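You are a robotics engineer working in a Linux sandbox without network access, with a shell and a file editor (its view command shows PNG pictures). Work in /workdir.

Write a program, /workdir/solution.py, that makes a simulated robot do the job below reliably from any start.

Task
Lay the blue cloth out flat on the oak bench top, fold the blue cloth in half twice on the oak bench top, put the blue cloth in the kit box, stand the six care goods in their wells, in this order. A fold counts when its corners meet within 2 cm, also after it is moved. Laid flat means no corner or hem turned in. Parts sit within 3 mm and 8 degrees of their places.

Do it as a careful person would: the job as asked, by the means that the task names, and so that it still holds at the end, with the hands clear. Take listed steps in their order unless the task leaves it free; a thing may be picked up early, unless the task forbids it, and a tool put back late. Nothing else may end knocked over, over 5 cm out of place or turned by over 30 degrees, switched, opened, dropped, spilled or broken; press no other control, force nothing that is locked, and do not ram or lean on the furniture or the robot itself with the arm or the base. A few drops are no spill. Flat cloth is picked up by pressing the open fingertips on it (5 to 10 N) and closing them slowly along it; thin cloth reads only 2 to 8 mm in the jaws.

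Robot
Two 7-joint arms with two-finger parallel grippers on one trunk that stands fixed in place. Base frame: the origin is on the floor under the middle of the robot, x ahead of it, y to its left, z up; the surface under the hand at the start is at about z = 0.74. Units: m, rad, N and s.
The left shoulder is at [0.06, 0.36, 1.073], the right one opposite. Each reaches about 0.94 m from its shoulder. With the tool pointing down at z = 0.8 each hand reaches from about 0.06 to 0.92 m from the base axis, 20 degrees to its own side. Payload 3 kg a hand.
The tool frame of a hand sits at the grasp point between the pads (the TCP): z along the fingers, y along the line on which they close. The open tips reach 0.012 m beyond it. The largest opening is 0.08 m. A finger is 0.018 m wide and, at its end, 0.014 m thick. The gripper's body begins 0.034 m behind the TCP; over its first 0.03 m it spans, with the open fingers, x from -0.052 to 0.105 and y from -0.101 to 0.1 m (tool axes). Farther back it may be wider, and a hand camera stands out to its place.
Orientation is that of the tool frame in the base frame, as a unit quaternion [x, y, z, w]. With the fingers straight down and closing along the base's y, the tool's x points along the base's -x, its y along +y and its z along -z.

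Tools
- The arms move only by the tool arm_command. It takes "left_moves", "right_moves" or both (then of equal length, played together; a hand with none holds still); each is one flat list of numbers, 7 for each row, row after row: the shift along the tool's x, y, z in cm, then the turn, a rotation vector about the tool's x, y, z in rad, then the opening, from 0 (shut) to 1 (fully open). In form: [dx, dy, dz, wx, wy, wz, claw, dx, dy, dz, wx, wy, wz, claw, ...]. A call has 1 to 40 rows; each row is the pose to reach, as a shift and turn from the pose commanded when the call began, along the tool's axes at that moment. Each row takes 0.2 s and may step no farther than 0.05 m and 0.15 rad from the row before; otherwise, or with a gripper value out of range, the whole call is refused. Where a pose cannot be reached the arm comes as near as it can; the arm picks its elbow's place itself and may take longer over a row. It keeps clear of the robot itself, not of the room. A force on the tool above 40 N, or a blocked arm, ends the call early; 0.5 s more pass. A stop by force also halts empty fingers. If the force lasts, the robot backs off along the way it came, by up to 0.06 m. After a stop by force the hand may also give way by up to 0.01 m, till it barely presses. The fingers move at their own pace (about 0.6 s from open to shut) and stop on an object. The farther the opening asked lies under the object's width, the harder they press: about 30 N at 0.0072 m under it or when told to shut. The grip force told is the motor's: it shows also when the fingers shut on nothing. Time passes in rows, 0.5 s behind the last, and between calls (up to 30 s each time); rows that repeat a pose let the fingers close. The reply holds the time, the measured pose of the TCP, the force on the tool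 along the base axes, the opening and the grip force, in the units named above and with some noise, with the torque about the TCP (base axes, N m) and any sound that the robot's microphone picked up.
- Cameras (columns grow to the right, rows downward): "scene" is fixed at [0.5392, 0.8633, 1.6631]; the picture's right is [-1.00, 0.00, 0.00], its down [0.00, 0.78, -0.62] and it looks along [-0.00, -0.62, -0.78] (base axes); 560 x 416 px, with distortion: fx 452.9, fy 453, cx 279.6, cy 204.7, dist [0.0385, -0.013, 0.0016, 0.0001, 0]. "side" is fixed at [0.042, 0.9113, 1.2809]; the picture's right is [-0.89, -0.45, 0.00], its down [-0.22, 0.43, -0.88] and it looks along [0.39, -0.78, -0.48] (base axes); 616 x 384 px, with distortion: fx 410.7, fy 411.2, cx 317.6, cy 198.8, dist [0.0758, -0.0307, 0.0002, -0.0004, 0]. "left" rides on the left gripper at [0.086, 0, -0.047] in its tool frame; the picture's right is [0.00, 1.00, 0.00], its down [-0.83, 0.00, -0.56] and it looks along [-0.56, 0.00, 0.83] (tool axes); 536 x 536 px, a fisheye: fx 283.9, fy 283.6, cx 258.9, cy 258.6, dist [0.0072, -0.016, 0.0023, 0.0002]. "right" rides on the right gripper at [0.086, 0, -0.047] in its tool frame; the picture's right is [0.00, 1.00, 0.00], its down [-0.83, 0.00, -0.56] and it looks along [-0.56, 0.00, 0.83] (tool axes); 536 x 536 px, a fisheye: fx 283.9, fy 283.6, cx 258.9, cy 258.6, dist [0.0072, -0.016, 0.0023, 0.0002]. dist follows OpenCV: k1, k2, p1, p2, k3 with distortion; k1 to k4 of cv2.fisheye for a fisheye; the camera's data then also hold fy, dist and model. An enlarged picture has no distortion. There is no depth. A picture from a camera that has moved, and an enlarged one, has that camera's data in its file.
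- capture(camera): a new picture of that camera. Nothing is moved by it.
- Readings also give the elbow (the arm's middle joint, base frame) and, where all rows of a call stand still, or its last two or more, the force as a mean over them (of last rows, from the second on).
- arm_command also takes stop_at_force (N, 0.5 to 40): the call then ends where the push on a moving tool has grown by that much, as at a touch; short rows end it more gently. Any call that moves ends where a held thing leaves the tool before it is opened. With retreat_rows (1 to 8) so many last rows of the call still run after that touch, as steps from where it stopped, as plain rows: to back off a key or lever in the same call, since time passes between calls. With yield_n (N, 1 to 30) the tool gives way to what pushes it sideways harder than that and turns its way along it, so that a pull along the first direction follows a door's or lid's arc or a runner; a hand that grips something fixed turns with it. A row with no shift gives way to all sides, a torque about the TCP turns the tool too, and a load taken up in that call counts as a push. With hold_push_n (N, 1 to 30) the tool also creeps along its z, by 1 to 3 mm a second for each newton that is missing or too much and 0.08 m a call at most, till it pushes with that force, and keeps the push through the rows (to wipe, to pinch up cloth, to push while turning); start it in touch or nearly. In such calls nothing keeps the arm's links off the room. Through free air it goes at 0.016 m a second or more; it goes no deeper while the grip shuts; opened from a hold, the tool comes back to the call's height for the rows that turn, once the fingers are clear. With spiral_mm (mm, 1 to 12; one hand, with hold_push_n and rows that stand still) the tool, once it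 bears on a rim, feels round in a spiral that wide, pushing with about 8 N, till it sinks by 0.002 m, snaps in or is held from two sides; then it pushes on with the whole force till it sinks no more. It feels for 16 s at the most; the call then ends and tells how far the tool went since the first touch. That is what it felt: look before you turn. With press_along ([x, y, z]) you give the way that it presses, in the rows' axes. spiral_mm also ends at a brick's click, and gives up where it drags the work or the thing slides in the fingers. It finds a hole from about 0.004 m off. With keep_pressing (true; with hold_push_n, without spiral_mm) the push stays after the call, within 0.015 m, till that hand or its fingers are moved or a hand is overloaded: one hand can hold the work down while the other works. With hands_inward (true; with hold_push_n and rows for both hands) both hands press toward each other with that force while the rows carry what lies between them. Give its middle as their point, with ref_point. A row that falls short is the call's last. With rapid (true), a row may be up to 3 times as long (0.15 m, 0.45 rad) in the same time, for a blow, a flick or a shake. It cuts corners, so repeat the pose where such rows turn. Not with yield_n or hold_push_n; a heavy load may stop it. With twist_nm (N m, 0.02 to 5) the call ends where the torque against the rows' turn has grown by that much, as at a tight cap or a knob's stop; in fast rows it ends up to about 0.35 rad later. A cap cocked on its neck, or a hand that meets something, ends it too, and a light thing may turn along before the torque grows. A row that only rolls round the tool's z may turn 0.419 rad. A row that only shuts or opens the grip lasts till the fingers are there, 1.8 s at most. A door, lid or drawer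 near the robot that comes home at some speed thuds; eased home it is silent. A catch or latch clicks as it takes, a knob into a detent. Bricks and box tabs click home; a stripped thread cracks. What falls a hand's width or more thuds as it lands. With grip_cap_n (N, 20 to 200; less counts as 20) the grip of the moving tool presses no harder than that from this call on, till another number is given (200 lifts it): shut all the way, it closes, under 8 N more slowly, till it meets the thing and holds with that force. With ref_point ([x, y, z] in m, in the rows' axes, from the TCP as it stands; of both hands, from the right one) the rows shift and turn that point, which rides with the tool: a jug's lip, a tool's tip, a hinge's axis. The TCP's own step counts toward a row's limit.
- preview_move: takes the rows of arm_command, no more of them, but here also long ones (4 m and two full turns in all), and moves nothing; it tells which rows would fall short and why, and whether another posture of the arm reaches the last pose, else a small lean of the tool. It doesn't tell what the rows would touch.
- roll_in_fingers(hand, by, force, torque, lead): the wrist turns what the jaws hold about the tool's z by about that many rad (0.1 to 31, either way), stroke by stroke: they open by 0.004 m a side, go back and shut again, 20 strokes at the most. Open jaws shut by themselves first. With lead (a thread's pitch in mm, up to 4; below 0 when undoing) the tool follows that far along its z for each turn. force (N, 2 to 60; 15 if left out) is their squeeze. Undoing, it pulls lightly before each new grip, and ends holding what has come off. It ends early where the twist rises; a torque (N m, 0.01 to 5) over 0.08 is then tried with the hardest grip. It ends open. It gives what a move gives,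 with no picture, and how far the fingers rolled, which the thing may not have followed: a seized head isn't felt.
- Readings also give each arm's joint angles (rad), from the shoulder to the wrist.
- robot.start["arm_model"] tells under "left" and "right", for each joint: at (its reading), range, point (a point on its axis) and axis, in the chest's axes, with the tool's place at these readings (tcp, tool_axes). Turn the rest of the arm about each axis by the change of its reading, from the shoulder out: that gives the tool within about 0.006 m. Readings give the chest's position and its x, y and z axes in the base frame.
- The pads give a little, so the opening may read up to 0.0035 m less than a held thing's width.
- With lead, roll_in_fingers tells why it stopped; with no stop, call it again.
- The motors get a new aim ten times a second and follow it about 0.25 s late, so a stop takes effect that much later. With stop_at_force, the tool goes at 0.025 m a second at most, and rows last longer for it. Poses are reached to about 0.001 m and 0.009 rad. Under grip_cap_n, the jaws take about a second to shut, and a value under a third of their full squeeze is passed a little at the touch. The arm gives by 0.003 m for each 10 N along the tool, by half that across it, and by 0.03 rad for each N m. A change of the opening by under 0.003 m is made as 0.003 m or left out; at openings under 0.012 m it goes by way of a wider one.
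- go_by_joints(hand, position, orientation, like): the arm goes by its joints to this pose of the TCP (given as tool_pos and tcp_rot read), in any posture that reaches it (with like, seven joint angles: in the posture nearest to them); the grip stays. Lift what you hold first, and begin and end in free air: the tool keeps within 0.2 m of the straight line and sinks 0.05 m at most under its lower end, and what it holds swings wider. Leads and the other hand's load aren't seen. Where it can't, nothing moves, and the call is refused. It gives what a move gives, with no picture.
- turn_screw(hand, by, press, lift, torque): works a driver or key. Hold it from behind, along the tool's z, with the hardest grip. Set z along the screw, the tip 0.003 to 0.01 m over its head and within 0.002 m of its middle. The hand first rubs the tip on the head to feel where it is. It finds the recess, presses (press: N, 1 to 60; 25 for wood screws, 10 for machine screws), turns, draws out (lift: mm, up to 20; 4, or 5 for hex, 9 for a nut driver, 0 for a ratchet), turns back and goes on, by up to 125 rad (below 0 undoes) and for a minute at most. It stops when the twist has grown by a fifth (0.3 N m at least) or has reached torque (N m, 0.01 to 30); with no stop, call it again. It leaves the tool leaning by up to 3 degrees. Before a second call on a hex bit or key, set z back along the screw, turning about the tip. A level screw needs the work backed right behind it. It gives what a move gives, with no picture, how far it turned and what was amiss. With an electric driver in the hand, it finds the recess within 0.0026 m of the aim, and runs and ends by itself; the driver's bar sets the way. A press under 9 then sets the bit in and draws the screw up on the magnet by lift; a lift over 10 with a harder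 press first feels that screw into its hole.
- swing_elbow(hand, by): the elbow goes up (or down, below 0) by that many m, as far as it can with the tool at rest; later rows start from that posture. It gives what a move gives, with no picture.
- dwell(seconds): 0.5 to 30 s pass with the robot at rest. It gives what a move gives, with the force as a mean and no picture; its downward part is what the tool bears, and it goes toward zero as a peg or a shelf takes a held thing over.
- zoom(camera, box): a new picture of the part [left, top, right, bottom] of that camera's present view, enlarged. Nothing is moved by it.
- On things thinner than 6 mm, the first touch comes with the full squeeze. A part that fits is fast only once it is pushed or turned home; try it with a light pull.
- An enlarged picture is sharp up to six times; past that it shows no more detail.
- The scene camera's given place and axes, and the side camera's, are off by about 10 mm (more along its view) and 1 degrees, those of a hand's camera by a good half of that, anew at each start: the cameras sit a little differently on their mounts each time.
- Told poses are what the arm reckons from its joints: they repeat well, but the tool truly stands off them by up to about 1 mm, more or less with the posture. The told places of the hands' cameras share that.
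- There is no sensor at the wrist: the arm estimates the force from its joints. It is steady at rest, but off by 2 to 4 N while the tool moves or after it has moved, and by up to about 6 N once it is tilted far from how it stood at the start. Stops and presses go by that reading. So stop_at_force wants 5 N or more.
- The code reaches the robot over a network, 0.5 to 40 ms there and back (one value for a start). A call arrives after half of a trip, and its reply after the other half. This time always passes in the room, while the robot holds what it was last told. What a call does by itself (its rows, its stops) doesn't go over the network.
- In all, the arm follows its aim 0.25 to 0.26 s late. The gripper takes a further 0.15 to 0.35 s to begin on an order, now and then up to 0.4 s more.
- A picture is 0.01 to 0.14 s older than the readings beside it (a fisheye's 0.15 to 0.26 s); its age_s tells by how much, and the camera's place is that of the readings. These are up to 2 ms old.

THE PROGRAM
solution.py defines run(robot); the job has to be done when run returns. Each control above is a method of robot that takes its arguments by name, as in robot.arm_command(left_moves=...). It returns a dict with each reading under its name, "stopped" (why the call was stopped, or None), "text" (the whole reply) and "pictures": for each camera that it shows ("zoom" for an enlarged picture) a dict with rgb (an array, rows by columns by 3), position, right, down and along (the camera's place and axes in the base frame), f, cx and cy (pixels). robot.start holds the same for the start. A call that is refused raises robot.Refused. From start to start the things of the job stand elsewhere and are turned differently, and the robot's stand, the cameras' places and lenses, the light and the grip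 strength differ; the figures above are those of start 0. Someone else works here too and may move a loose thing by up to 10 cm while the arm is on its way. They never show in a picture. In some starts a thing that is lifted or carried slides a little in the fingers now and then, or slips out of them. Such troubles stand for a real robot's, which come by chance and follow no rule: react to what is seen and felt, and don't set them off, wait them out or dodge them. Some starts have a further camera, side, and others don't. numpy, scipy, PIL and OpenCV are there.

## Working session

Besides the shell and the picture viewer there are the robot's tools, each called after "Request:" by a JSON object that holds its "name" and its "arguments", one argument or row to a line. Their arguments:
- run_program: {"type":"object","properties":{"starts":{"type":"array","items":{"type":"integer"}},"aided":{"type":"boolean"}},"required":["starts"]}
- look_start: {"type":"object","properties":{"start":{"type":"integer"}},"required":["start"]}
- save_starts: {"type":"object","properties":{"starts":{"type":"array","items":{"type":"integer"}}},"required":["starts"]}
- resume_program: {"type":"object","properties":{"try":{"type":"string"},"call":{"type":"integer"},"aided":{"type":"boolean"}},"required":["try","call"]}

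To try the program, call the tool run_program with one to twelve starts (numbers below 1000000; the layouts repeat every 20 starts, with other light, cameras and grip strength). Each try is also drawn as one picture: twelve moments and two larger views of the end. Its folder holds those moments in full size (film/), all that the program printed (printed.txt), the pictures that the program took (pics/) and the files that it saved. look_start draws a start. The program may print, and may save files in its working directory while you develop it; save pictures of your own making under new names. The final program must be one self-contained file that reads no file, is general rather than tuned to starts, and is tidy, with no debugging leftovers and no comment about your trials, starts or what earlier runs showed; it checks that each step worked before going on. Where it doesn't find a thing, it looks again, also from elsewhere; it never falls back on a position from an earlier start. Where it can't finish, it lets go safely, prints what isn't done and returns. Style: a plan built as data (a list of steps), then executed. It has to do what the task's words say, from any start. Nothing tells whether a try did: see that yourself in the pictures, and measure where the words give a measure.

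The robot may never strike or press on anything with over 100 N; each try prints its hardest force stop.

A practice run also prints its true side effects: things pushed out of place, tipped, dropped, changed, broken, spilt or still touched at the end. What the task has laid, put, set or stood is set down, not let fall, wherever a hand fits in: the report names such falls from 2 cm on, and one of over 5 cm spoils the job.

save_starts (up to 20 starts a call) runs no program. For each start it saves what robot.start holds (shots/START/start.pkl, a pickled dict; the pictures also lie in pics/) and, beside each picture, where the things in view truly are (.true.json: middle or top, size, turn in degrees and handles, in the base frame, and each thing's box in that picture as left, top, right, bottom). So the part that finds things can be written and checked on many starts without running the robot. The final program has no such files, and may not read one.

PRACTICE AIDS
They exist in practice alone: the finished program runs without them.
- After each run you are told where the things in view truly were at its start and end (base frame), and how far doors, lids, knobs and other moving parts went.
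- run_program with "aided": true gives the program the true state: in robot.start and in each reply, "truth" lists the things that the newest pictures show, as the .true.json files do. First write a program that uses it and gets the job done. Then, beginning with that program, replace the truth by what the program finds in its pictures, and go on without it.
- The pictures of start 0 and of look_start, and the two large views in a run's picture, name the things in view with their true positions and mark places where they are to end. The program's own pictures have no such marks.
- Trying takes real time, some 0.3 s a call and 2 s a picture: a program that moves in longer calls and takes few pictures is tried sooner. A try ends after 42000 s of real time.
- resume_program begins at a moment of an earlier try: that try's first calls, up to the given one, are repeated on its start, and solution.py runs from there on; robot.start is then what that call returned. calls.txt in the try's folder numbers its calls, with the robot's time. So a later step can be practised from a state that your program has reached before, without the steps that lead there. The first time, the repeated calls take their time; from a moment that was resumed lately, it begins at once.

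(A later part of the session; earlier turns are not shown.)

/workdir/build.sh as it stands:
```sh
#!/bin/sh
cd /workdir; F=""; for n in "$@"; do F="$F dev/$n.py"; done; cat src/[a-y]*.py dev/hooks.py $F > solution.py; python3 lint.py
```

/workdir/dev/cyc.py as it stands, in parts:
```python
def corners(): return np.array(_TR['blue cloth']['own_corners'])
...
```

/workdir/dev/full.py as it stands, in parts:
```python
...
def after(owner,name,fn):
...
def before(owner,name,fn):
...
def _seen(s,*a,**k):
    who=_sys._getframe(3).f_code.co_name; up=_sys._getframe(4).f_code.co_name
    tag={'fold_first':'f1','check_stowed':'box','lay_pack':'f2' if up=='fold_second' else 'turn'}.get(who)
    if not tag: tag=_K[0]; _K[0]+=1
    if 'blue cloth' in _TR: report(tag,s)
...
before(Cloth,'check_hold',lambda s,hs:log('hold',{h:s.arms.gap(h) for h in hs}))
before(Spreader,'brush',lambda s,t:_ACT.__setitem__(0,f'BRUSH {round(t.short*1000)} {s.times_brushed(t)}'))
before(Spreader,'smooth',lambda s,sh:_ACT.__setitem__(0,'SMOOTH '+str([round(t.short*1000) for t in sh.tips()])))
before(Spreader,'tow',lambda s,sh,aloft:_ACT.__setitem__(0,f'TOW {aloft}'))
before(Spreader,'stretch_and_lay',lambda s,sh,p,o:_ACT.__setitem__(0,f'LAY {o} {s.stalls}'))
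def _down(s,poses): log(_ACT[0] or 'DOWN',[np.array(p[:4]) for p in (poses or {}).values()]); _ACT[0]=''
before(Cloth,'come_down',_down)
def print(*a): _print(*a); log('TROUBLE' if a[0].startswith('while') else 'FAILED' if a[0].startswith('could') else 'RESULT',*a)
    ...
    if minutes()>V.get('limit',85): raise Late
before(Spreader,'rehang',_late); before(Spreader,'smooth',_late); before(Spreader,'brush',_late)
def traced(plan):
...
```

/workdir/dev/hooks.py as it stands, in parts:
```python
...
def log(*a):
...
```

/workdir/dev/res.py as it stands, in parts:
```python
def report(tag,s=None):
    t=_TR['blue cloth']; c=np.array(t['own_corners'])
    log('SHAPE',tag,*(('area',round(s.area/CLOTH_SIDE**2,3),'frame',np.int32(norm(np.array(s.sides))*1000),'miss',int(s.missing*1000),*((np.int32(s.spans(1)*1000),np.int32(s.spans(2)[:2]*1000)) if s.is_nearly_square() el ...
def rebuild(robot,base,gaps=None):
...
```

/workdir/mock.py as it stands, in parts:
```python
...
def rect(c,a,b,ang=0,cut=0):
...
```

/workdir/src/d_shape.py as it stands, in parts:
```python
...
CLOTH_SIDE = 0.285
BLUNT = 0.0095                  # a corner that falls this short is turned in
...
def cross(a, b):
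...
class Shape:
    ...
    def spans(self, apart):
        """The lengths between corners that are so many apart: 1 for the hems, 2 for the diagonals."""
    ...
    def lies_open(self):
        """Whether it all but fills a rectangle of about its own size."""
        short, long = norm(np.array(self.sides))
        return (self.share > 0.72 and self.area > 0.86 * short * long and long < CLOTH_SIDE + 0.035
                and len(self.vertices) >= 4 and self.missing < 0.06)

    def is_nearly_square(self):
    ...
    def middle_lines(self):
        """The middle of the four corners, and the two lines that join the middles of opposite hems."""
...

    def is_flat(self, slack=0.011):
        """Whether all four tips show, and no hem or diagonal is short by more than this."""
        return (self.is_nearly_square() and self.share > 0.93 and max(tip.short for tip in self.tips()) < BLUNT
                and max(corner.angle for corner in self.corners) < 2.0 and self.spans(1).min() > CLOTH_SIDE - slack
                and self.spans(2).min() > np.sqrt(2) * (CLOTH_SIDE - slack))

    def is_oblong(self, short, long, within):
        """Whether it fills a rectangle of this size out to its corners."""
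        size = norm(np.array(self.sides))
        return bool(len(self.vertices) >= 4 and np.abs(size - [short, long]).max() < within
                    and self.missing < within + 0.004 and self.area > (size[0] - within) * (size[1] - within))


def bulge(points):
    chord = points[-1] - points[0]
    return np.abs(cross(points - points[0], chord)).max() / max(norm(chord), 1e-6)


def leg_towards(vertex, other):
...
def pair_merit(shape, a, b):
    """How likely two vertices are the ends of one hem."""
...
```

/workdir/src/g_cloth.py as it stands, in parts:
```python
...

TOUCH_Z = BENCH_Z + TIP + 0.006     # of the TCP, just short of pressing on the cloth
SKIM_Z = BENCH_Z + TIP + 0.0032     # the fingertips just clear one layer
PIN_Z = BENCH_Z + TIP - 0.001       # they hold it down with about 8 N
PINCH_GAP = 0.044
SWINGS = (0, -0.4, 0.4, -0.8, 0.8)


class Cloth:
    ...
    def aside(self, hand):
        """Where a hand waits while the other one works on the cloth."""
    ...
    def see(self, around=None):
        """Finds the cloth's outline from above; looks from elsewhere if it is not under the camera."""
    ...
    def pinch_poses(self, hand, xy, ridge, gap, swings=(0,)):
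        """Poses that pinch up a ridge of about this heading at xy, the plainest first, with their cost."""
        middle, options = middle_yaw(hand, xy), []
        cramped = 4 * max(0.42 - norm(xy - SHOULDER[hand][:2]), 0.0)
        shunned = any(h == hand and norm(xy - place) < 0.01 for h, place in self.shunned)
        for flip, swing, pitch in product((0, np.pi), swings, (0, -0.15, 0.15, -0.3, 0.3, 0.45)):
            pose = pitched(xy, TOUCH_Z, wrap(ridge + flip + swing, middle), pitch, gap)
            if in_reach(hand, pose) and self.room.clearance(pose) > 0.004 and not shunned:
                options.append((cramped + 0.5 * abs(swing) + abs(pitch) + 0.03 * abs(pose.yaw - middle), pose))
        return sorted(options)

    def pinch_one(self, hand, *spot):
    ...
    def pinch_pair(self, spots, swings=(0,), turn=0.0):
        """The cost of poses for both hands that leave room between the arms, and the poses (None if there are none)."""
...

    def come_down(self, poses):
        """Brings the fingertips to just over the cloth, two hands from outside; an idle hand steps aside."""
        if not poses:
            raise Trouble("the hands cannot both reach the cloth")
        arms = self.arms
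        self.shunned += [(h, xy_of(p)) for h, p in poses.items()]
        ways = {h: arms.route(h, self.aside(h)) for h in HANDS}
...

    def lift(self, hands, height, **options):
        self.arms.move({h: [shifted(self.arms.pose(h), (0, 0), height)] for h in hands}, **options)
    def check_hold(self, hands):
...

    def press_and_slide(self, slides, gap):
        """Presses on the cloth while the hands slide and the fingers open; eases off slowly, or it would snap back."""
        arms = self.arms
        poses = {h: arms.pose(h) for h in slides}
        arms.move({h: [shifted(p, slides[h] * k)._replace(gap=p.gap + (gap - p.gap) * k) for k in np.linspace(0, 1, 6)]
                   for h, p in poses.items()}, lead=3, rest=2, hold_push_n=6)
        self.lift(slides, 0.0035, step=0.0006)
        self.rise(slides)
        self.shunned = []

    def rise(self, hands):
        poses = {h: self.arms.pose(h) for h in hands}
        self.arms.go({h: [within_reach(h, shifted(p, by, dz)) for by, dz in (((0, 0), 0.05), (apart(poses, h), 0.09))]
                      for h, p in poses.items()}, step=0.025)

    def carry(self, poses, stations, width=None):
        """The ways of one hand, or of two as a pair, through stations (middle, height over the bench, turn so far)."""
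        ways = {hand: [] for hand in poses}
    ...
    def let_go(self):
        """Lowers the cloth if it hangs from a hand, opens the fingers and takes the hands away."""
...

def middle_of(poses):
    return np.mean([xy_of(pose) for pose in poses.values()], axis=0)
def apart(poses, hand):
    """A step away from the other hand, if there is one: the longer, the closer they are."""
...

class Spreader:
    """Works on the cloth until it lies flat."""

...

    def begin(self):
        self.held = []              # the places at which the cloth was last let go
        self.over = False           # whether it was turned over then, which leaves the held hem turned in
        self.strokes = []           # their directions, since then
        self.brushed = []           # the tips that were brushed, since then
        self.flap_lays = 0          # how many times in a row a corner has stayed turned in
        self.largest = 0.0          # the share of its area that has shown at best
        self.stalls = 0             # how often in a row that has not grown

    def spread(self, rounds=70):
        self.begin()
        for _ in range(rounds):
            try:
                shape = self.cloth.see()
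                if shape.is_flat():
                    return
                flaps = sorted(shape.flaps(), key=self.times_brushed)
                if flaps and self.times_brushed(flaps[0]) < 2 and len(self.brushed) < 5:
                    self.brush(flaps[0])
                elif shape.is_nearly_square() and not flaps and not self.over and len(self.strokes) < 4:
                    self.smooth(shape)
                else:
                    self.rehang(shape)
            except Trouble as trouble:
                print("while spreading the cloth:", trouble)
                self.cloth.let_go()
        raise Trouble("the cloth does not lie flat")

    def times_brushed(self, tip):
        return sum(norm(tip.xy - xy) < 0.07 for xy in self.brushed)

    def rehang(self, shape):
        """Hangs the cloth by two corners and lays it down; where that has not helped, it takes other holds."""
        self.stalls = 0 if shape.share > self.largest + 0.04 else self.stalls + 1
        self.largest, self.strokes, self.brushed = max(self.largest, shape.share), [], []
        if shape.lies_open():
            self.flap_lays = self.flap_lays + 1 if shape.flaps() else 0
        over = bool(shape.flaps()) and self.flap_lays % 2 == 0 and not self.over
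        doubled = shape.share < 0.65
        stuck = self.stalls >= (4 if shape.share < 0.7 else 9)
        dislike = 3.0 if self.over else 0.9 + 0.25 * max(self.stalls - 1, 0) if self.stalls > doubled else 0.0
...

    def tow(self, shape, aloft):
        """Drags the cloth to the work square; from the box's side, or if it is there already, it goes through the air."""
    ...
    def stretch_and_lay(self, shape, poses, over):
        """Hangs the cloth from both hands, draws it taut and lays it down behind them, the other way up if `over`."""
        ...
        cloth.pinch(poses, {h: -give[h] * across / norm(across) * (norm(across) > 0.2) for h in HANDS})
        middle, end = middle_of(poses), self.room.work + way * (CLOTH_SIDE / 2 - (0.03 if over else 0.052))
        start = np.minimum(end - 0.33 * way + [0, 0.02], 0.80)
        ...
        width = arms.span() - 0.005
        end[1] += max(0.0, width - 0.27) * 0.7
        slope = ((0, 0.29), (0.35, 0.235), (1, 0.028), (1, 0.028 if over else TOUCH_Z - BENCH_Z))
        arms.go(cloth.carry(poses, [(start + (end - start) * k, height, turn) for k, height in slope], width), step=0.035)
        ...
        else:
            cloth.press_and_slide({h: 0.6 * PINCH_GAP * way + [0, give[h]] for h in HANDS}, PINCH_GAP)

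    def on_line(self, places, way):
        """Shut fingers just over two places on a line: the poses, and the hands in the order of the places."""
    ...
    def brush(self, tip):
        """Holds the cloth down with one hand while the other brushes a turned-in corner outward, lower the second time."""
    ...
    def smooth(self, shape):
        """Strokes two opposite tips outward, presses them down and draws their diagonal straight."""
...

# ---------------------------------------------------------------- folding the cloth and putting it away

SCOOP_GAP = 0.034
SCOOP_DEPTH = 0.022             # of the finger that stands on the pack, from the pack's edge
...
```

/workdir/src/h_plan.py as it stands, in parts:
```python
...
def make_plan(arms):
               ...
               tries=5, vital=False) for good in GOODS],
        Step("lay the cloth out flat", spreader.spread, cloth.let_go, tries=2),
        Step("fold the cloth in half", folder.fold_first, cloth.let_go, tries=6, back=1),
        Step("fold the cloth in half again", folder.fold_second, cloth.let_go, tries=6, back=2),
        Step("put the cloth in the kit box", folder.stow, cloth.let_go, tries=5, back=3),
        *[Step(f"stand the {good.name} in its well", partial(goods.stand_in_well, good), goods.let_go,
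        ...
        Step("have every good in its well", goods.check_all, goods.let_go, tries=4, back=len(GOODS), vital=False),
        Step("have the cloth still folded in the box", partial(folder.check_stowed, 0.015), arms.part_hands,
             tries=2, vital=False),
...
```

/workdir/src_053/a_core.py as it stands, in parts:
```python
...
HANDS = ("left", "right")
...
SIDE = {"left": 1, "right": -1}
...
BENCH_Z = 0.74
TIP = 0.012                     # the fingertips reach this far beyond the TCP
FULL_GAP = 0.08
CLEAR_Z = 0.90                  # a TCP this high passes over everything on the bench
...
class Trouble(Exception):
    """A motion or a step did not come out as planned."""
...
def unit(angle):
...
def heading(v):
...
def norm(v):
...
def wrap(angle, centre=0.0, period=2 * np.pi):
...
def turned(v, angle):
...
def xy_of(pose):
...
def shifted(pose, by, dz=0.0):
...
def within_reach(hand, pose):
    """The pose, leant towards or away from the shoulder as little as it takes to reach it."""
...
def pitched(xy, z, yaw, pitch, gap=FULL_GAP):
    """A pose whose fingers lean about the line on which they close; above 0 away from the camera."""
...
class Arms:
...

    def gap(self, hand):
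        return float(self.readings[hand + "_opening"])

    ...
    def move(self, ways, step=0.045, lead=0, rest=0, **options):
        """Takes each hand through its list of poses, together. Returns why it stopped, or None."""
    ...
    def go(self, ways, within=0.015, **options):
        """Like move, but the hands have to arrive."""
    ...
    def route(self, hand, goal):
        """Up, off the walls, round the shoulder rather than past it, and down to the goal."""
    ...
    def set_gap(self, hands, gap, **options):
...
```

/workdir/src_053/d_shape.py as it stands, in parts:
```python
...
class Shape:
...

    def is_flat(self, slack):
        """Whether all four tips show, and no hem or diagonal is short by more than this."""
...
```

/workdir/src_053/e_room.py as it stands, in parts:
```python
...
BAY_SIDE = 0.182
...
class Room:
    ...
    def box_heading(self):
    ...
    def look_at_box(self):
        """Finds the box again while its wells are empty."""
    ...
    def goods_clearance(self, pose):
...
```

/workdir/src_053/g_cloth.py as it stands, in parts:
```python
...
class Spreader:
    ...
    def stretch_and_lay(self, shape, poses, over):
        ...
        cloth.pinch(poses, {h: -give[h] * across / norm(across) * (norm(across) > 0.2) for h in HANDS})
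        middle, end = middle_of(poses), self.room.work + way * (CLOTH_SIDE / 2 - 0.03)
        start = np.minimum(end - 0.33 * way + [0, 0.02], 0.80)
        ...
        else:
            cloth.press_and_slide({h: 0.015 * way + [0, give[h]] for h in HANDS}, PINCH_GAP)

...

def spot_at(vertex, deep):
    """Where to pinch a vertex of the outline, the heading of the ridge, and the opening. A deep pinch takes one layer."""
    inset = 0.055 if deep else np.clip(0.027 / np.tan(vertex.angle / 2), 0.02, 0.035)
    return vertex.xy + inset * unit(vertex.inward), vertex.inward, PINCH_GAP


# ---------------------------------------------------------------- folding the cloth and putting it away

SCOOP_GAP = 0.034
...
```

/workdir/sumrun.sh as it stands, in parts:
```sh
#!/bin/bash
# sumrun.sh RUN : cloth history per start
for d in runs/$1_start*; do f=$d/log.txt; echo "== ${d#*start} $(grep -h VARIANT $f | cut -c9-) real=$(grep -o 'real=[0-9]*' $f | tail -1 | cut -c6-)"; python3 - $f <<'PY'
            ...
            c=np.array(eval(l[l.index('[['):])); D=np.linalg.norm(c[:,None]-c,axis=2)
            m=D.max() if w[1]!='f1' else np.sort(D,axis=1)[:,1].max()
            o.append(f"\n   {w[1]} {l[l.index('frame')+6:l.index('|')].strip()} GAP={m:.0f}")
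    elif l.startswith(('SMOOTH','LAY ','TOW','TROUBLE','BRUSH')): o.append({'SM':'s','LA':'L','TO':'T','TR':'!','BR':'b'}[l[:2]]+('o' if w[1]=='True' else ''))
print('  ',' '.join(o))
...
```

```bash
cd /workdir; cp -r src src_060; python3 - <<'PY'
import re
p='src/g_cloth.py'; s=open(p).read()
def rep(a,b,n=1):
    global s
    assert s.count(a)==n,(a,s.count(a)); s=s.replace(a,b)
def between(a,b,new):
    global s
    i=s.index(a); j=s.index(b,i); s=s[:i]+new+s[j:]

between('TOUCH_Z = BENCH_Z','PINCH_GAP =','''# heights of the fingertips over the bench: short of the cloth, just clear of one layer, bearing on it
HOVER, SKIM, PRESS = 0.006, 0.0032, 0.001
''')
rep('''            pose = pitched(xy, TOUCH_Z, wrap(ridge + flip + swing, middle), pitch, gap)
''','''            pose = over_bench(pitched(xy, 0, wrap(ridge + flip + swing, middle), pitch, gap), HOVER)
''')
between('    def come_down(self, poses):','    def lift(self','''    def come_down(self, poses, level=PRESS):
        """Brings the fingertips down to this level, two hands from outside; an idle hand steps aside."""
        if not poses:
            raise Trouble("the hands cannot both reach the cloth")
        arms = self.arms
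        self.shunned += [(h, xy_of(p)) for h, p in poses.items()]
        ways = {h: arms.route(h, self.aside(h)) for h in HANDS}
        for hand, pose in poses.items():
            outside, above = (within_reach(hand, shifted(pose, by, 0.09)) for by in (apart(poses, hand), (0, 0)))
            ways[hand] = arms.route(hand, outside._replace(z=CLEAR_Z)) + [above, over_bench(pose, 0.018)]
        arms.go(ways)
        self.settle(poses, np.linspace(level + 0.006, level, 5))

    def settle(self, poses, levels):
        """Lowers the fingertips level by level: a press that begins in free air, or fast, would bounce."""
        self.arms.move({h: [over_bench(p, level) for level in levels] for h, p in poses.items()})

    def rub(self, slides, gap, rows, force, rest=2):
        """Presses on the cloth while each hand slides that far and its fingers go to this gap."""
        poses = {h: self.arms.pose(h) for h in slides}
        self.arms.move({h: [shifted(p, slides[h] * k)._replace(gap=p.gap + (gap - p.gap) * k) for k in np.linspace(0, 1, rows)]
                        for h, p in poses.items()}, lead=2, rest=rest, hold_push_n=force)

    def pinch(self, poses, drifts=None, force=7, level=PRESS):
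        """Presses the open fingertips on the cloth and shuts them slowly, drifting so that no hem is strained."""
        self.come_down(poses, level)
        self.rub(drifts or dict.fromkeys(poses, STILL), 0.0, 9, force, rest=6)
        self.lift(poses, 0.03)
        self.check_hold(poses)

    def gather(self, poses):
        """Pushes up an arch of cloth and shuts the fingers on it once they are off the bench, so that it stays upright."""
        still = dict.fromkeys(poses, STILL)
        self.come_down(poses)
        self.rub(still, FULL_GAP, 2, GATHER_FORCE)
        self.rub(still, 0.028, 7, GATHER_FORCE, rest=4)
        self.lift(poses, 0.016, step=0.006, rest=1)
        self.arms.set_gap(poses, 0.0)

    def ungather(self, poses):
        """Lets the arch down again and draws it flat."""
        self.arms.set_gap(poses, 0.026)
        self.settle({h: p._replace(gap=0.026) for h, p in poses.items()}, (0.013, 0.008, 0.006, 0.004, 0.0025, PRESS))
        self.rub(dict.fromkeys(poses, STILL), 0.026, 2, GATHER_FORCE)
        self.rub(dict.fromkeys(poses, STILL), FULL_GAP, 4, GATHER_FORCE, rest=4)
        self.ease_off(poses, 0.008)

''')
between('    def press_and_slide(self','    def rise(self','''    def press_and_slide(self, slides, gap):
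        """Irons the cloth under the hands while they slide and their fingers open; then takes them off it."""
        self.settle({h: self.arms.pose(h) for h in slides}, (SKIM, 0.002, PRESS))
        self.rub(slides, gap, 6, 6)
        self.ease_off(slides, 0.0035)

    def ease_off(self, hands, height):
        """Takes the push away slowly, or the cloth would snap back."""
        self.lift(hands, height, step=height / 6)
        self.rise(hands)

''')
rep('''                      for h, p in poses.items()}, step=0.025)

    def carry''','''                      for h, p in poses.items()}, step=0.025)
        self.shunned = []

    def carry''')
rep('''def middle_of(poses):''','''def over_bench(pose, level):
    """The pose at the height that leaves its fingertips this far over the bench."""
    lean = norm(np.array(pose[4:6]))
    return pose._replace(z=BENCH_Z + level + TIP * np.cos(lean) + 0.009 * np.sin(lean))


def middle_of(poses):''')
rep('''SWINGS = (0, -0.4, 0.4, -0.8, 0.8)
''','''GATHER_FORCE = 20
SWINGS = (0, -0.4, 0.4, -0.8, 0.8)
STILL = np.zeros(2)
''')

between('    def begin(self):','    def tow(self','''    def begin(self):
        self.held = []              # the places at which the cloth was last let go
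        self.over = False           # whether it was turned over then, which leaves the held hem turned in
        self.ironed = []            # the directions in which it was ironed since
        self.skimmed = []           # the turned-in tips that were skimmed since
        self.largest = 0.0          # the share of its area that has shown at best
        self.stalls = 0             # how often in a row that has not grown

    def spread(self):
        self.begin()
        while self.arms.clock() < GIVE_UP:
            try:
                shape = self.cloth.see()
                if len(self.ironed) >= 2 and shape.is_flat(0.011 + 0.001 * len(self.ironed)):
                    return
                ends = self.next_stroke(shape)
                if ends:
                    self.stroke(ends)
                else:
                    self.rehang(shape)
            except Trouble as trouble:
                print("while spreading the cloth:", trouble)
                self.cloth.let_go()
        raise Trouble("the cloth does not lie flat")

    def next_stroke(self, shape):
        """The two opposite tips to stroke next, or None if stroking will not help."""
        def may_yield(tip):
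            return tip.short > BLUNT and all(tip.short < old.short - 0.004 or norm(tip.xy - old.xy) > 0.07
                                             for old in self.skimmed)

        def urge(ends):
            across = ends[0].xy - ends[1].xy
            times = sum(abs(across @ way) > 0.25 for way in self.ironed)
            return (times == 0) - norm(across) - 0.008 * times

        if not shape.lies_open():
            return None
        diagonals = [shape.tips()[first::2] for first in (0, 1)]
        if shape.flaps():
            return next((ends for ends in diagonals if any(map(may_yield, ends))), None)
        if shape.is_nearly_square() and norm(shape.sides[0]) > CLOTH_SIDE - 0.012 and not self.over and len(self.ironed) < 4:
            return max(diagonals, key=urge)
        return None

    def stroke(self, ends):
        """Skims two opposite tips outward. If neither is turned in, it irons them and draws their diagonal straight."""
        cloth = self.cloth
        flaps = [tip for tip in ends if tip.short > BLUNT]
        tips = dict(zip(HANDS, sorted(ends, key=lambda tip: -tip.xy[1])))
        across = tips["left"].xy - tips["right"].xy
        outward = {h: SIDE[h] * across / norm(across) for h in HANDS}
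        depth = {h: max(0.055, 2 * tip.short + 0.022) for h, tip in tips.items()}
        self.skimmed += flaps
        self.ironed += [] if flaps else [outward["left"]]
        poses = cloth.pinch_pair([(tips[h].xy - depth[h] * outward[h], heading(across), 0.0) for h in HANDS], SWINGS)[1]
        cloth.come_down(poses, SKIM)
        beyond = 0.012 if flaps else -0.014
        self.arms.move({h: [over_bench(shifted(p, (depth[h] + beyond) * outward[h]), SKIM)] for h, p in poses.items()},
                       step=0.008)
        if flaps:
            cloth.rise(poses)
        else:
            slack = np.clip(CLOTH_SIDE * np.sqrt(2) - 0.002 - norm(across), 0.002, 0.08)
            cloth.press_and_slide({h: slack / 2 * outward[h] for h in HANDS}, 0.0)

    def rehang(self, shape):
        """Hangs the cloth by two corners and lays it down; the other way up if a hanging corner stayed turned under."""
        self.stalls = 0 if shape.share > self.largest + 0.04 else self.stalls + 1
        self.largest, self.ironed, self.skimmed = max(self.largest, shape.share), [], []
        tucks = [tip.xy for tip in shape.flaps() if self.held and norm(tip.xy - self.held).min() > 0.15]
        over = bool(tucks) and not self.over
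        if over:
            avoid, dislike = tucks, 1.5
        else:
            avoid, dislike = self.held, 3.0 if self.over else 0.9 * (shape.share > 0.56)
        stuck = self.stalls >= (4 if shape.share < 0.7 else 9)
        poses = not stuck and self.best_pair(shape, avoid, dislike, deep=shape.share < 0.65 and self.stalls % 2)
        if poses:
            self.stretch_and_lay(shape, poses, over)
            self.held, self.over = [xy_of(self.arms.pose(hand)) for hand in HANDS], over
        else:
            self.begin()
            self.tow(shape, aloft=stuck)

    def best_pair(self, shape, avoid, dislike, deep):
        """The poses for the two vertices most worth holding, or None. One place to avoid costs `dislike`, two far more."""
        def merit_of(a, b):
            avoided = sum(any(norm(vertex.xy - xy) < 0.08 for xy in avoid) for vertex in (a, b))
            return pair_merit(shape, a, b) - dislike * avoided - 3 * (avoided == 2)

        pairs = [(merit_of(a, b), a, b) for a, b in permutations(shape.vertices, 2)
                 if norm(a.xy - b.xy) > 0.13 and abs(wrap(heading(a.xy - b.xy) - np.pi / 2)) < 1.62]
        best = (max((pair[0] for pair in pairs), default=0) - 1.5 - (dislike + 0.5) * len(avoid), None)
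        for merit, a, b in sorted(pairs, key=lambda pair: -pair[0]):
            if merit < best[0]:
                break
            spots = [spot_at(a, deep), spot_at(b, deep)]
            turn = wrap(np.pi / 2 - heading(spots[0][0] - spots[1][0]))
            cost, poses = self.cloth.pinch_pair(spots, SWINGS, turn)
            best = max(best, (merit - 0.8 * cost - 0.25 * abs(turn), poses), key=lambda option: option[0])
        return best[1]

''')
rep("(CLOTH_SIDE / 2 - (0.03 if over else 0.052))","(CLOTH_SIDE / 2 - 0.03)")
rep("max(0.0, width - 0.27) * 0.7","max(0.0, width - 0.245) * 0.7")
rep("((0, 0.29), (0.35, 0.235), (1, 0.028), (1, 0.028 if over else TOUCH_Z - BENCH_Z))","((0, 0.29), (0.35, 0.235), (0.92, 0.035), (1, 0.03 if over else TIP + HOVER))")
rep("0.6 * PINCH_GAP * way + [0, give[h]]","0.015 * way + [0, give[h]]")
between('    def on_line(self','# ---------------------------------------------------------------- folding','''
def spot_at(vertex, deep):
    """Where to pinch a vertex of the outline, the heading of the ridge, and the opening. A deep pinch takes one layer."""
    inset = 0.055 if deep else np.clip(0.027 / np.tan(vertex.angle / 2), 0.02, 0.035)
    return vertex.xy + inset * unit(vertex.inward), vertex.inward, PINCH_GAP


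''')
rep('''class Spreader:
''','''GIVE_UP = 3000                  # s on the robot's clock, after which the cloth is not laid out anew


class Spreader:
''')
i=s.index('SCOOP_GAP = 0.034')
s=s[:i]+'''GATHER_OFFSETS = (-0.03, -0.02, 0.03, -0.035, 0.0)      # along the oblong's middle line, in the order to try them
FOUR_LAYERS = 0.0028            # what the jaws read at least when they hold both plies
SCOOP_GAP = 0.034
SCOOP_DEPTH = 0.022             # of the finger that stands on the pack, from the pack's edge
TO_THE_RIGHT = np.array([0.0, -1.0])


def scoop_spot(shape, facing):
    """Where open fingers stand astride the pack's edge that faces this way, and that edge's own outward direction."""
    a, b = sorted((corner.xy for corner in shape.corners), key=lambda xy: xy @ facing)[2:]
    middle, way = (a + b) / 2, unit(wrap(heading(a - b) + np.pi / 2, heading(facing), np.pi))
    edge = shape.points[np.abs(cross(shape.points - middle, way)) < 0.01]
    return middle + way * (((edge - middle) @ way).max() - SCOOP_DEPTH + SCOOP_GAP / 2), way


class Folder:
    """Folds the flat cloth twice and draws it into the box."""

    def __init__(self, cloth):
        self.cloth, self.arms, self.room = cloth, cloth.arms, cloth.room

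    def hang_and_lay(self, poses, turn, end, way, sweep, height):
        """Lifts the cloth by a fold until both halves hang, and lays them down together, the fold leading."""
        arms, cloth = self.arms, self.cloth
        start = end - way * sweep
        arms.go(cloth.carry(poses, [(middle_of(poses), 0.17, 0), (start, 0.17, turn)]), step=0.025, rest=2)
        cloth.check_hold(poses)
        arms.go(cloth.carry(poses, [(start, height, turn), (end - 0.13 * way, 0.105, turn),
                                    (end - 0.015 * way, 0.03, turn), (end, 0.021, turn)]), step=0.025)

    def fold_first(self):
        """Pinches the middle line near both hems and lays the halves down towards the robot."""
        arms, cloth, way = self.arms, self.cloth, unit(np.pi)
        centre, lines = cloth.shape.middle_lines()
        line = max(lines, key=lambda line: abs(line[1]))
        line = line * np.sign(line[1]) * (1 - PINCH_GAP / norm(line))
        poses = cloth.pinch_pair([(centre + SIDE[h] * line / 2, heading(line), PINCH_GAP) for h in HANDS])[1]
        cloth.pinch(poses)
        self.hang_and_lay(poses, np.pi / 2 - heading(line), self.room.work + 0.085 * way, way, 0.26, 0.15)
        arms.set_gap(poses, 0.03)
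        arms.go({h: [within_reach(h, shifted(arms.pose(h), way * 0.03, 0.02))] for h in poses}, step=0.02)
        cloth.rise(poses)
        self.check_halves()

    def check_halves(self):
        if not self.cloth.see().is_oblong(CLOTH_SIDE / 2, CLOTH_SIDE, 0.012):
            raise Trouble("the halves do not lie on each other")

    def fold_second(self):
        """Gathers both plies on the oblong's middle line, and lays its halves down beside the box, the fold towards it."""
        arms, cloth, bay = self.arms, self.cloth, self.room.bay
        for offset in GATHER_OFFSETS:
            centre, lines = cloth.shape.middle_lines()
            ridge = wrap(heading(min(lines, key=norm)), 0, np.pi)
            poses = cloth.pinch_one("left", centre + offset * unit(ridge), ridge, FULL_GAP)
            cloth.gather(poses)
            if arms.gap("left") >= FOUR_LAYERS or offset == GATHER_OFFSETS[-1]:
                break
            cloth.ungather(poses)
            self.check_halves()
        cloth.check_hold(poses)
        end = np.array([bay[0] + offset, max(bay[1] + BAY_SIDE / 2 + 0.08, 0.0)])
        self.hang_and_lay(poses, -ridge, end, TO_THE_RIGHT, 0.29, 0.16)
        arms.set_gap(poses, 0.02)
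        cloth.rise(poses)
        if not cloth.see(end - 0.06 * TO_THE_RIGHT).is_pack(0.009 + self.leeway()):
            raise Trouble("the quarters do not lie on each other")

    def leeway(self):
        """The checks ask for less once there is little time left to begin anew."""
        return np.interp(self.arms.clock(), (GIVE_UP - 900, GIVE_UP - 300), (0.0, 0.004))

    def stow(self):
        """Scoops up the pack's fold with the right hand and draws the pack over the rim into the box."""
        arms, cloth, room = self.arms, self.cloth, self.room
        room.look_at_box()
        into = unit(room.box_heading())
        xy, way = scoop_spot(cloth.shape, into)
        turn = wrap(heading(into) - heading(way))
        stations = [(xy + 0.015 * way, 0.055, 0)] + [
            (room.bay + into * along, height, turn)
            for along, height in ((-0.11, 0.067), (-0.02, 0.067), (0.045, 0.028), (0.062, 0.023))]
        options = [(min(room.goods_clearance(p) for p in cloth.carry({"right": pose}, stations)["right"]), cost, pose)
                   for cost, pose in cloth.pinch_poses("right", xy, heading(way) + np.pi / 2, SCOOP_GAP)]
        if not options:
            raise Trouble("the right hand cannot reach the pack")
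        poses = {"right": min(options, key=lambda option: option[1] - 50 * min(option[0], 0.015))[2]}
        cloth.pinch(poses, {"right": -way * SCOOP_GAP / 2}, force=6, level=PRESS + 0.004)
        arms.go(cloth.carry(poses, stations), step=0.02)
        arms.set_gap(poses, 0.024)
        cloth.rise(poses)
        room.look_at_box()
        self.check_stowed()

    def check_stowed(self, within=0.013):
        room = self.room
        shape = self.cloth.see(room.bay)
        if np.abs(turned(shape.points - room.bay, -room.box_heading())).max() > BAY_SIDE / 2:
            raise Trouble("the cloth is not inside the box")
        if not shape.is_pack(within + self.leeway()):
            raise Trouble("the cloth has not stayed folded")
'''
open(p,'w').write(s)

p='src/d_shape.py'; s=open(p).read()
rep("self.share > 0.72","self.share > 0.68")
rep("def is_flat(self, slack=0.011)","def is_flat(self, slack)")
between("    def is_oblong","def bulge(points)",'''    def is_oblong(self, short, long, within):
        """Whether it fills a rectangle of this size out to its corners."""
        size = norm(np.array(self.sides))
        return bool(len(self.vertices) >= 4 and np.abs(size - [short, long]).max() < within
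                    and self.missing < within + 0.004 and self.area > (size[0] - within) * (size[1] - within))

    def is_pack(self, within):
        """Whether it is the square that four quarters make when they lie on each other."""
        return self.is_oblong(CLOTH_SIDE / 2, CLOTH_SIDE / 2, within) and self.missing < within + 0.001


''')
open(p,'w').write(s)
p='src/a_core.py'; s=open(p).read()
rep('''    def gap(self, hand):
''','''    def clock(self):
        return float(self.readings["clock"])

    def gap(self, hand):
''')
open(p,'w').write(s)
p='src/h_plan.py'; s=open(p).read()
rep("spreader.spread, cloth.let_go, tries=2)","spreader.spread, cloth.let_go, tries=1)")
rep("tries=6, back=1","tries=20, back=1"); rep("tries=6, back=2","tries=20, back=2"); rep("tries=5, back=3","tries=20, back=3")
rep("0.015), arms.part_hands","0.016), arms.part_hands")
open(p,'w').write(s)
PY
cat mock.py | head -60; cat lint.py; grep -n clk= runs/060_start68/log.txt | sed -n '1p;100p;200p;$p' | cut -c1-80
```

```text
from off import *
from scipy.spatial.transform import Rotation as Rot
S.log=lambda *a:None; S.report=lambda *a:None; S.hang=lambda *a:None; S.V={'pair':1,'force':9}
class Robot:
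    class Refused(Exception): pass
    def __init__(s):
        s.start={}; s.bad=[]; s.rows=0; s.near={}
        for h in S.HANDS:
            p=S.parked(h); s.start.update({h+'_tool_pos':list(p[:3]),h+'_tcp_rot':[0,1,0,0],h+'_opening':.08,h+'_force':[0,0,0],h+'_joint angles':[0]*7})
        s.st=dict(s.start)
    def go_by_joints(s,hand,position,orientation,like):
        s.st.update({hand+'_tool_pos':position,hand+'_tcp_rot':orientation}); s.joints=getattr(s,'joints',0)+1; return dict(s.st,stopped=None)
    def arm_command(s,**k):
        H=[h for h in S.HANDS if h+'_moves' in k]; R={h:Rot.from_quat(s.st[h+'_tcp_rot']) for h in H}; p={h:np.array(s.st[h+'_tool_pos']) for h in H}
        r={h:np.array(k[h+'_moves']).reshape(-1,7) for h in H}
        for h in H:
            z=np.r_[np.zeros((1,7)),r[h]]; Q=Rot.from_rotvec(z[:,3:6]); assert len(r[h])<=40 and S.norm(np.diff(z[:,:3],axis=0)).max()<=5 and (Q[:-1].inv()*Q[1:]).magnitude().max()<=.15
        for i in range(1 if 'stop_at_force' in k else len(r[H[0]])):
            for h in H:
                q=r[h][i]
                s.st.update({h+'_tool_pos':list(p[h]+R[h].apply(q[:3]/100)),h+'_tcp_rot':(R[h]*Rot.from_rotvec(q[3:6])).as_quat().tolist(),h+'_opening':max(q[6]*.08,.002)})
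                s.arms.readings.update(s.st); P=s.arms.pose(h); w=S.norm(S.wrist_of(h,P))
                if not S.in_reach(h,P): s.bad.append((s.tag,h,np.round(P[:4],2).tolist(),round(w,3)))
            s.near[s.tag]=min(s.near.get(s.tag,1),S.room_between(*[S.arm_balls(h,s.arms.pose(h)) for h in S.HANDS]))
        return dict(s.st,stopped=None)
def rect(c,a,b,ang=0,cut=0):
    P=[(-a/2,-b/2),(a/2,-b/2)]+([(a/2,b/2-cut),(a/2-cut,b/2)] if cut else [(a/2,b/2)])+[(-a/2,b/2)]
    return S.Shape(S.turned(np.array(P),ang)+c)
def world(sid):
    T=true(sid); R=Robot(); a=S.Arms(R); R.arms=a; room=S.Room(a); b=np.array(T['oak bench top'].get('top',T['oak bench top'].get('centre'))[:2])
    room.edges=np.array([b[0]-.35,b[0]+.35,b[1]-.6,b[1]+.6]); a.walls=(room.edges[1]+.005,room.edges[2]-.005); a.look=lambda h:None
    room.bay=np.array([room.edges[0]+.263,room.edges[2]+.42]); room.wells={g:room.bay+[0,-.145] for g in S.GOODS}
    room.work=np.array([max(room.edges[0]+.04+.1425,.55),max(room.bay[1]+.091+.055+.1425,.08)])
    room.goods={g:np.array(T[g.name]['centre'][:2]) for g in S.GOODS if g.name in T}
    room.moved=[g for g,xy in room.goods.items() if room.in_cloths_way(xy)]
    for g in room.moved: del room.goods[g]
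    room.look_at_box=lambda:None
    return R,a,room
if __name__=='__main__':
  for sid in range(20):
    try: R,a,room=world(sid)
    except KeyError as e: print(sid,'no',e); continue
    C=S.Cloth(a,room); Sp=S.Spreader(C); F=S.Folder(C); w=room.work; nxt=[None]; C.outline_in=lambda v:nxt[0]
    mid=np.array([max(w[0],.6),w[1]+.02]); W=rect(w,.28,.28); PK=np.array([room.bay[0],max(room.bay[1]+.171,0)+.06])
    ops=[('see',C.see,W),('sm1',lambda:(Sp.smooth(rect(w,.275,.275)),C.see()),W),('sm2',lambda:(Sp.smooth(rect(w,.275,.275)),C.see()),W),*[(f'br{k}',lambda k=k:(Sp.brush(rect(w,.28,.28,k*1.57,.04).flaps()[0]),C.see()),W) for k in range(4)],('flip',lambda:(Sp.rehang(rect(w,.28,.28,0,.02)),C.see()),W),('lay',lambda:(Sp.rehang(rect(w,.22,.28,3.1,.04)),C.see()),W),
         ('lay2',lambda:(Sp.rehang(rect(w,.22,.28,3.1,.04)),C.see()),W),('towbox',lambda:(Sp.tow(rect(room.bay,.14,.14),0),C.see()),W),('towmid',lambda:(Sp.tow(rect(w,.14,.14),0),C.see()),W),
         ('f1',lambda:(setattr(C,'shape',rect(w,.283,.283,.05)),F.fold_first()),rect(w,.144,.286,-.05)),('f2',F.fold_second,rect(PK,.146,.146,.05)),('stow',F.stow,rect(room.bay,.146,.146))]
    out=[]
    for tag,f,n in ops:
        R.tag=tag; nxt[0]=n
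        try: f()
        except S.Trouble as e: out.append((tag,str(e)))
    worst={}
    for t,h,p,wd in R.bad: worst[t,h]=(p,wd)
    print(sid,room.bay,w,len(room.moved),out,worst,{k:round(v,3) for k,v in R.near.items() if v<.028})
import dis,sys,types,builtins,importlib,re
m=importlib.import_module('solution'); src=open('solution.py').read()
def walk(c):
    for i in dis.get_instructions(c):
        if i.opname=='LOAD_GLOBAL' and not hasattr(m,i.argval) and not hasattr(builtins,i.argval): print('undefined',i.argval,c.co_name)
    for k in c.co_consts:
        if isinstance(k,types.CodeType): walk(k)
walk(compile(src,'s','exec'))
for obj,cls in(('arms','Arms'),('room','Room'),('cloth','Cloth'),('shape','Shape'),('goods','Goods'),('view','View'),('folder','Folder')):
    body=src[src.index(f'class {cls}'):]; body=body[:re.search(r'\n\n\n',body).start()]
    for a in set(re.findall(rf'\b{obj}\.(\w+)',src))|set(re.findall(r'\bself\.(\w+)',body)):
        if not hasattr(getattr(m,cls),a) and not re.search(rf'self\.{a}\b[^\n]* = ',body) and a not in('items','values','update'): print('attr?',obj,a)
for n in re.findall(r'def (\w+)',src)+re.findall(r'^([A-Z_]+) =',src,re.M):
    if len(re.findall(rf'\b{n}\b',src))<2: print('unused',n)
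5:#3  n=6  real=8 clk=2.1 L=[0.6084, 0.3004, 1.0895, 0.0, -0.301, 0.0] F=[-1.6, 
166:#128  n=18 {'hold_push_n': 9} real=1085 clk=249.0 L=[0.6643, 0.2733, 0.7538,
328:#248  n=15  real=2732 clk=509.3 L=[0.4251, 0.0515, 0.7612, 0.004, 0.008, 0.0
380:#287  n=15  real=3431 clk=618.2 L=[0.5593, 0.3801, 1.0203, 0.002, -0.006, -0
```

```bash
cd /workdir; python3 - <<'PY'
def edit(p,*pairs):
    s=open(p).read()
    for a,b in pairs:
        assert s.count(a)==1,(p,a,s.count(a)); s=s.replace(a,b)
    open(p,'w').write(s)
edit('src/g_cloth.py',
("def rub(self, slides, gap, rows, force, rest=2):","def rub(self, slides, gap, rows, force, lead=2, rest=2):"),
("for h, p in poses.items()}, lead=2, rest=rest, hold_push_n=force)","for h, p in poses.items()}, lead=lead, rest=rest, hold_push_n=force)"),
("""        still = dict.fromkeys(poses, STILL)
        self.come_down(poses)
        self.rub(still, FULL_GAP, 2, GATHER_FORCE)
        self.rub(still, 0.028, 7, GATHER_FORCE, rest=4)
""","""        self.come_down(poses)
        self.rub(dict.fromkeys(poses, STILL), 0.028, 7, GATHER_FORCE, lead=6, rest=4)
"""),
("""        self.rub(dict.fromkeys(poses, STILL), 0.026, 2, GATHER_FORCE)
        self.rub(dict.fromkeys(poses, STILL), FULL_GAP, 4, GATHER_FORCE, rest=4)
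""","""        self.rub(dict.fromkeys(poses, STILL), FULL_GAP, 4, GATHER_FORCE, lead=6, rest=4)
"""),
("is_pack(0.009 + self.leeway())","is_pack(0.0085 + self.leeway())"))
edit('src/d_shape.py',("self.missing < within + 0.001","self.missing < within + 0.0015"))
edit('dev/res.py',
("""before(Spreader,'brush',lambda s,t:_ACT.__setitem__(0,f'BRUSH {round(t.short*1000)} {s.times_brushed(t)}'))
before(Spreader,'smooth',lambda s,sh:_ACT.__setitem__(0,'SMOOTH '+str([round(t.short*1000) for t in sh.tips()])))
""","""before(Spreader,'stroke',lambda s,e:_ACT.__setitem__(0,('BRUSH ' if max(t.short for t in e)>BLUNT else 'SMOOTH ')+str([round(t.short*1000) for t in e])+f' D={norm(e[0].xy-e[1].xy)*1000:.0f}'))
after(Cloth,'gather',lambda r,s,p:log('GATHER',s.arms.gap('left'),np.array(p['left'][:4])))
"""),
("before(Spreader,'rehang',_late); before(Spreader,'smooth',_late); before(Spreader,'brush',_late)","before(Spreader,'rehang',_late); before(Spreader,'stroke',_late)"),
("tag={'fold_first':'f1','check_stowed':'box','lay_pack':'f2' if up=='fold_second' else 'turn'}.get(who)","tag={'check_halves':'f1' if up=='fold_first' else 'f1u','check_stowed':'box','fold_second':'f2'}.get(who)"),
("*((np.int32(s.spans(1)*1000),np.int32(s.spans(2)[:2]*1000)) if s.is_nearly_square() else ()))","*((np.int32(s.spans(1)*1000),np.int32(s.spans(2)[:2]*1000)) if s.is_nearly_square() else ()),*(('tips',[round(t.short*1000) for t in s.tips()]) if s.lies_open() else ()))"),
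)
edit('sumrun.sh',("if w[1]!='f1' else","if w[1][:2]!='f1' else"),
("    elif l.startswith(('SMOOTH'","    elif l.startswith('GATHER'): o.append('g'+w[1][3:])\n    elif l.startswith('FAILED'): o.append('<'+l.split(': ',1)[1].strip()[:40]+'>')\n    elif l.startswith(('SMOOTH'"))
edit('mock.py',("s.start={};","s.start={'clock':0};"),
("('sm1',lambda:(Sp.smooth(rect(w,.275,.275)),C.see()),W),('sm2',lambda:(Sp.smooth(rect(w,.275,.275)),C.see()),W),*[(f'br{k}',lambda k=k:(Sp.brush(rect(w,.28,.28,k*1.57,.04).flaps()[0]),C.see()),W) for k in range(4)]",
 "('sm1',lambda:(Sp.stroke(Sp.next_stroke(rect(w,.275,.275))),C.see()),W),('sm2',lambda:(Sp.stroke(Sp.next_stroke(rect(w,.275,.275))),C.see()),W),*[(f'br{k}',lambda k=k:(Sp.stroke(Sp.next_stroke(rect(w,.28,.28,k*1.57,.04))),C.see()),W) for k in range(4)]"),
("('f2',F.fold_second,rect(PK,.146,.146,.05))","('f2',lambda:(setattr(F,'check_halves',lambda:None),F.fold_second()),rect(PK,.146,.146,.05))"))
PY
cat off.py; ./build.sh res full; time python3 mock.py
```

```text
import pickle,glob,sys,numpy as np,cv2,types
from PIL import Image
np.set_printoptions(precision=2,suppress=True,linewidth=200)
S=types.ModuleType('S'); exec(compile(''.join(open(f).read() for f in sorted(glob.glob('src/*.py'))),'src','exec'),S.__dict__)
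def load(f): return pickle.load(open(f,'rb'))
def snaps(run,pat): return [load(f) for f in sorted(glob.glob(f'{run}/snap*{pat}*.pkl'))]
def runs(n): return sorted(glob.glob(f'runs/{n:03d}_start*'),key=lambda r:int(r.split('start')[1]))
def true(sid): 
    return {t['name']:t for t in __import__('json').load(open(glob.glob(f'shots/{sid%20}/pics/*scene.true.json')[0]))['things']}
def grid(ims,cols,out='v/s.png'):
    h=max(i.shape[0] for i in ims);w=max(i.shape[1] for i in ims); W=np.zeros((-(-len(ims)//cols)*h,cols*w,3),np.uint8)
    for k,i in enumerate(ims):
        i=np.clip(i,0,255).astype(np.uint8)
        if i.ndim==2: i=np.dstack([i]*3)
        W[k//cols*h:k//cols*h+i.shape[0],k%cols*w:k%cols*w+i.shape[1]]=i
    Image.fromarray(W).save(out)Traceback (most recent call last):
  File "<stdin>", line 22, in <module>
  File "<stdin>", line 4, in edit
AssertionError: ('dev/res.py', "before(Spreader,'brush',lambda s,t:_ACT.__setitem__(0,f'BRUSH {round(t.short*1000)} {s.times_brushed(t)}'))\nbefore(Spreader,'smooth',lambda s,sh:_ACT.__setitem__(0,'SMOOTH '+str([round(t.short*1000) for t in sh.tips()])))\n", 0)
Traceback (most recent call last):
  File "/workdir/lint.py", line 2, in <module>
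    m=importlib.import_module('solution'); src=open('solution.py').read()
  File "/workdir/solution.py", line 1921, in <module>
    before(Spreader,'brush',lambda s,t:_ACT.__setitem__(0,f'BRUSH {round(t.short*1000)} {s.times_brushed(t)}'))
    ~~~~~~^^^^^^^^^^^^^^^^^^^^^^^^^^^^^^^^^^^^^^^^^^^^^^^^^^^^^^^^^^^^^^^^^^^^^^^^^^^^^^^^^^^^^^^^^^^^^^^^^^^^^
  File "/workdir/solution.py", line 1900, in before
    f=getattr(owner,name)
AttributeError: type object 'Spreader' has no attribute 'brush'
Traceback (most recent call last):
  File "/workdir/mock.py", line 51, in <module>
    try: f()
         ~^^
  File "/workdir/mock.py", line 45, in <lambda>
    ops=[('see',C.see,W),('sm1',lambda:(Sp.smooth(rect(w,.275,.275)),C.see()),W),('sm2',lambda:(Sp.smooth(rect(w,.275,.275)),C.see()),W),*[(f'br{k}',lambda k=k:(Sp.brush(rect(w,.28,.28,k*1.57,.04).flaps()[0]),C.see()),W) for k in range(4)],('flip',lambda:(Sp.rehang(rect(w,.28,.28,0,.02)),C.see()),W),('lay',lambda:(Sp.rehang(rect(w,.22,.28,3.1,.04)),C.see()),W),
                                        ^^^^^^^^^
AttributeError: 'Spreader' object has no attribute 'smooth'

real	0m0.812s
user	0m0.922s
sys	0m0.072s
```

```bash
cd /workdir; python3 - <<'PY'
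def edit(p,*pairs):
    s=open(p).read()
    for a,b in pairs:
        assert s.count(a)==1,(p,a,s.count(a)); s=s.replace(a,b)
    open(p,'w').write(s)
edit('dev/full.py',
("""before(Spreader,'brush',lambda s,t:_ACT.__setitem__(0,f'BRUSH {round(t.short*1000)} {s.times_brushed(t)}'))
before(Spreader,'smooth',lambda s,sh:_ACT.__setitem__(0,'SMOOTH '+str([round(t.short*1000) for t in sh.tips()])))
""","""before(Spreader,'stroke',lambda s,e:_ACT.__setitem__(0,('BRUSH ' if max(t.short for t in e)>BLUNT else 'SMOOTH ')+str([round(t.short*1000) for t in e])+f' D={norm(e[0].xy-e[1].xy)*1000:.0f}'))
after(Cloth,'gather',lambda r,s,p:log('GATHER',s.arms.gap('left'),np.array(p['left'][:4])))
"""),
("before(Spreader,'rehang',_late); before(Spreader,'smooth',_late); before(Spreader,'brush',_late)","before(Spreader,'rehang',_late); before(Spreader,'stroke',_late)"),
("tag={'fold_first':'f1','check_stowed':'box','lay_pack':'f2' if up=='fold_second' else 'turn'}.get(who)","tag={'check_halves':'f1' if up=='fold_first' else 'f1u','check_stowed':'box','fold_second':'f2'}.get(who)"),
("def _down(s,poses):","def _down(s,poses,*a):"))
edit('dev/res.py',
("*((np.int32(s.spans(1)*1000),np.int32(s.spans(2)[:2]*1000)) if s.is_nearly_square() else ()))","*((np.int32(s.spans(1)*1000),np.int32(s.spans(2)[:2]*1000)) if s.is_nearly_square() else ()),*(('tips',[round(t.short*1000) for t in s.tips()]) if s.lies_open() else ()))"),
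)
edit('sumrun.sh',("if w[1]!='f1' else","if w[1][:2]!='f1' else"),
("    elif l.startswith(('SMOOTH'","    elif l.startswith('GATHER'): o.append('g'+w[1][3:])\n    elif l.startswith('FAILED'): o.append('<'+l.split(': ',1)[1].strip()[:40]+'>')\n    elif l.startswith(('SMOOTH'"))
edit('mock.py',("s.start={};","s.start={'clock':0};"),
("('sm1',lambda:(Sp.smooth(rect(w,.275,.275)),C.see()),W),('sm2',lambda:(Sp.smooth(rect(w,.275,.275)),C.see()),W),*[(f'br{k}',lambda k=k:(Sp.brush(rect(w,.28,.28,k*1.57,.04).flaps()[0]),C.see()),W) for k in range(4)]",
 "('sm1',lambda:(Sp.stroke(Sp.next_stroke(rect(w,.275,.275))),C.see()),W),('sm2',lambda:(Sp.stroke(Sp.next_stroke(rect(w,.275,.275))),C.see()),W),*[(f'br{k}',lambda k=k:(Sp.stroke(Sp.next_stroke(rect(w,.28,.28,k*1.57,.04))),C.see()),W) for k in range(4)]"),
("('f2',F.fold_second,rect(PK,.146,.146,.05))","('f2',lambda:(setattr(F,'check_halves',lambda:None),F.fold_second()),rect(PK,.146,.146,.05))"))
PY
./build.sh res full; time python3 mock.py
```

```text
attr? room min
attr? goods get
unused start_id
unused thing
unused rebuild
0 [ 0.6  -0.22] [0.55 0.08] 2 [] {} {}
1 [ 0.65 -0.32] [0.57 0.08] 2 [] {} {}
2 [ 0.5  -0.27] [0.55 0.08] 1 [] {} {}
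3 [ 0.6  -0.17] [0.55 0.12] 1 [] {} {}
4 [ 0.65 -0.27] [0.57 0.08] 2 [] {} {}
5 [ 0.55 -0.12] [0.55 0.17] 1 [] {} {}
6 [ 0.5  -0.27] [0.55 0.08] 1 [] {} {}
7 [ 0.5  -0.27] [0.55 0.08] 2 [] {} {}
8 [ 0.45 -0.12] [0.55 0.17] 2 [] {} {}
9 [ 0.55 -0.27] [0.55 0.08] 1 [] {} {}
10 [ 0.65 -0.32] [0.57 0.08] 1 [] {} {}
11 [ 0.55 -0.32] [0.55 0.08] 1 [] {} {}
12 [ 0.7  -0.17] [0.62 0.12] 2 [] {('br1', 'right'): ([0.77, -0.03, 0.76, 2.36], np.float64(0.704)), ('br3', 'right'): ([0.77, -0.03, 0.76, 2.35], np.float64(0.704))} {}
13 [ 0.7  -0.22] [0.62 0.08] 1 [] {} {}
14 [ 0.6  -0.27] [0.55 0.08] 1 [] {} {}
15 [ 0.7  -0.22] [0.62 0.08] 1 [] {} {}
16 [ 0.55 -0.37] [0.55 0.08] 0 [] {} {}
17 [ 0.55 -0.12] [0.55 0.17] 1 [] {} {}
18 [ 0.6  -0.17] [0.55 0.12] 1 [] {} {}
19 [ 0.55 -0.27] [0.55 0.08] 0 [] {} {}
real	3m42.530s
user	3m42.583s
sys	0m0.079s
```

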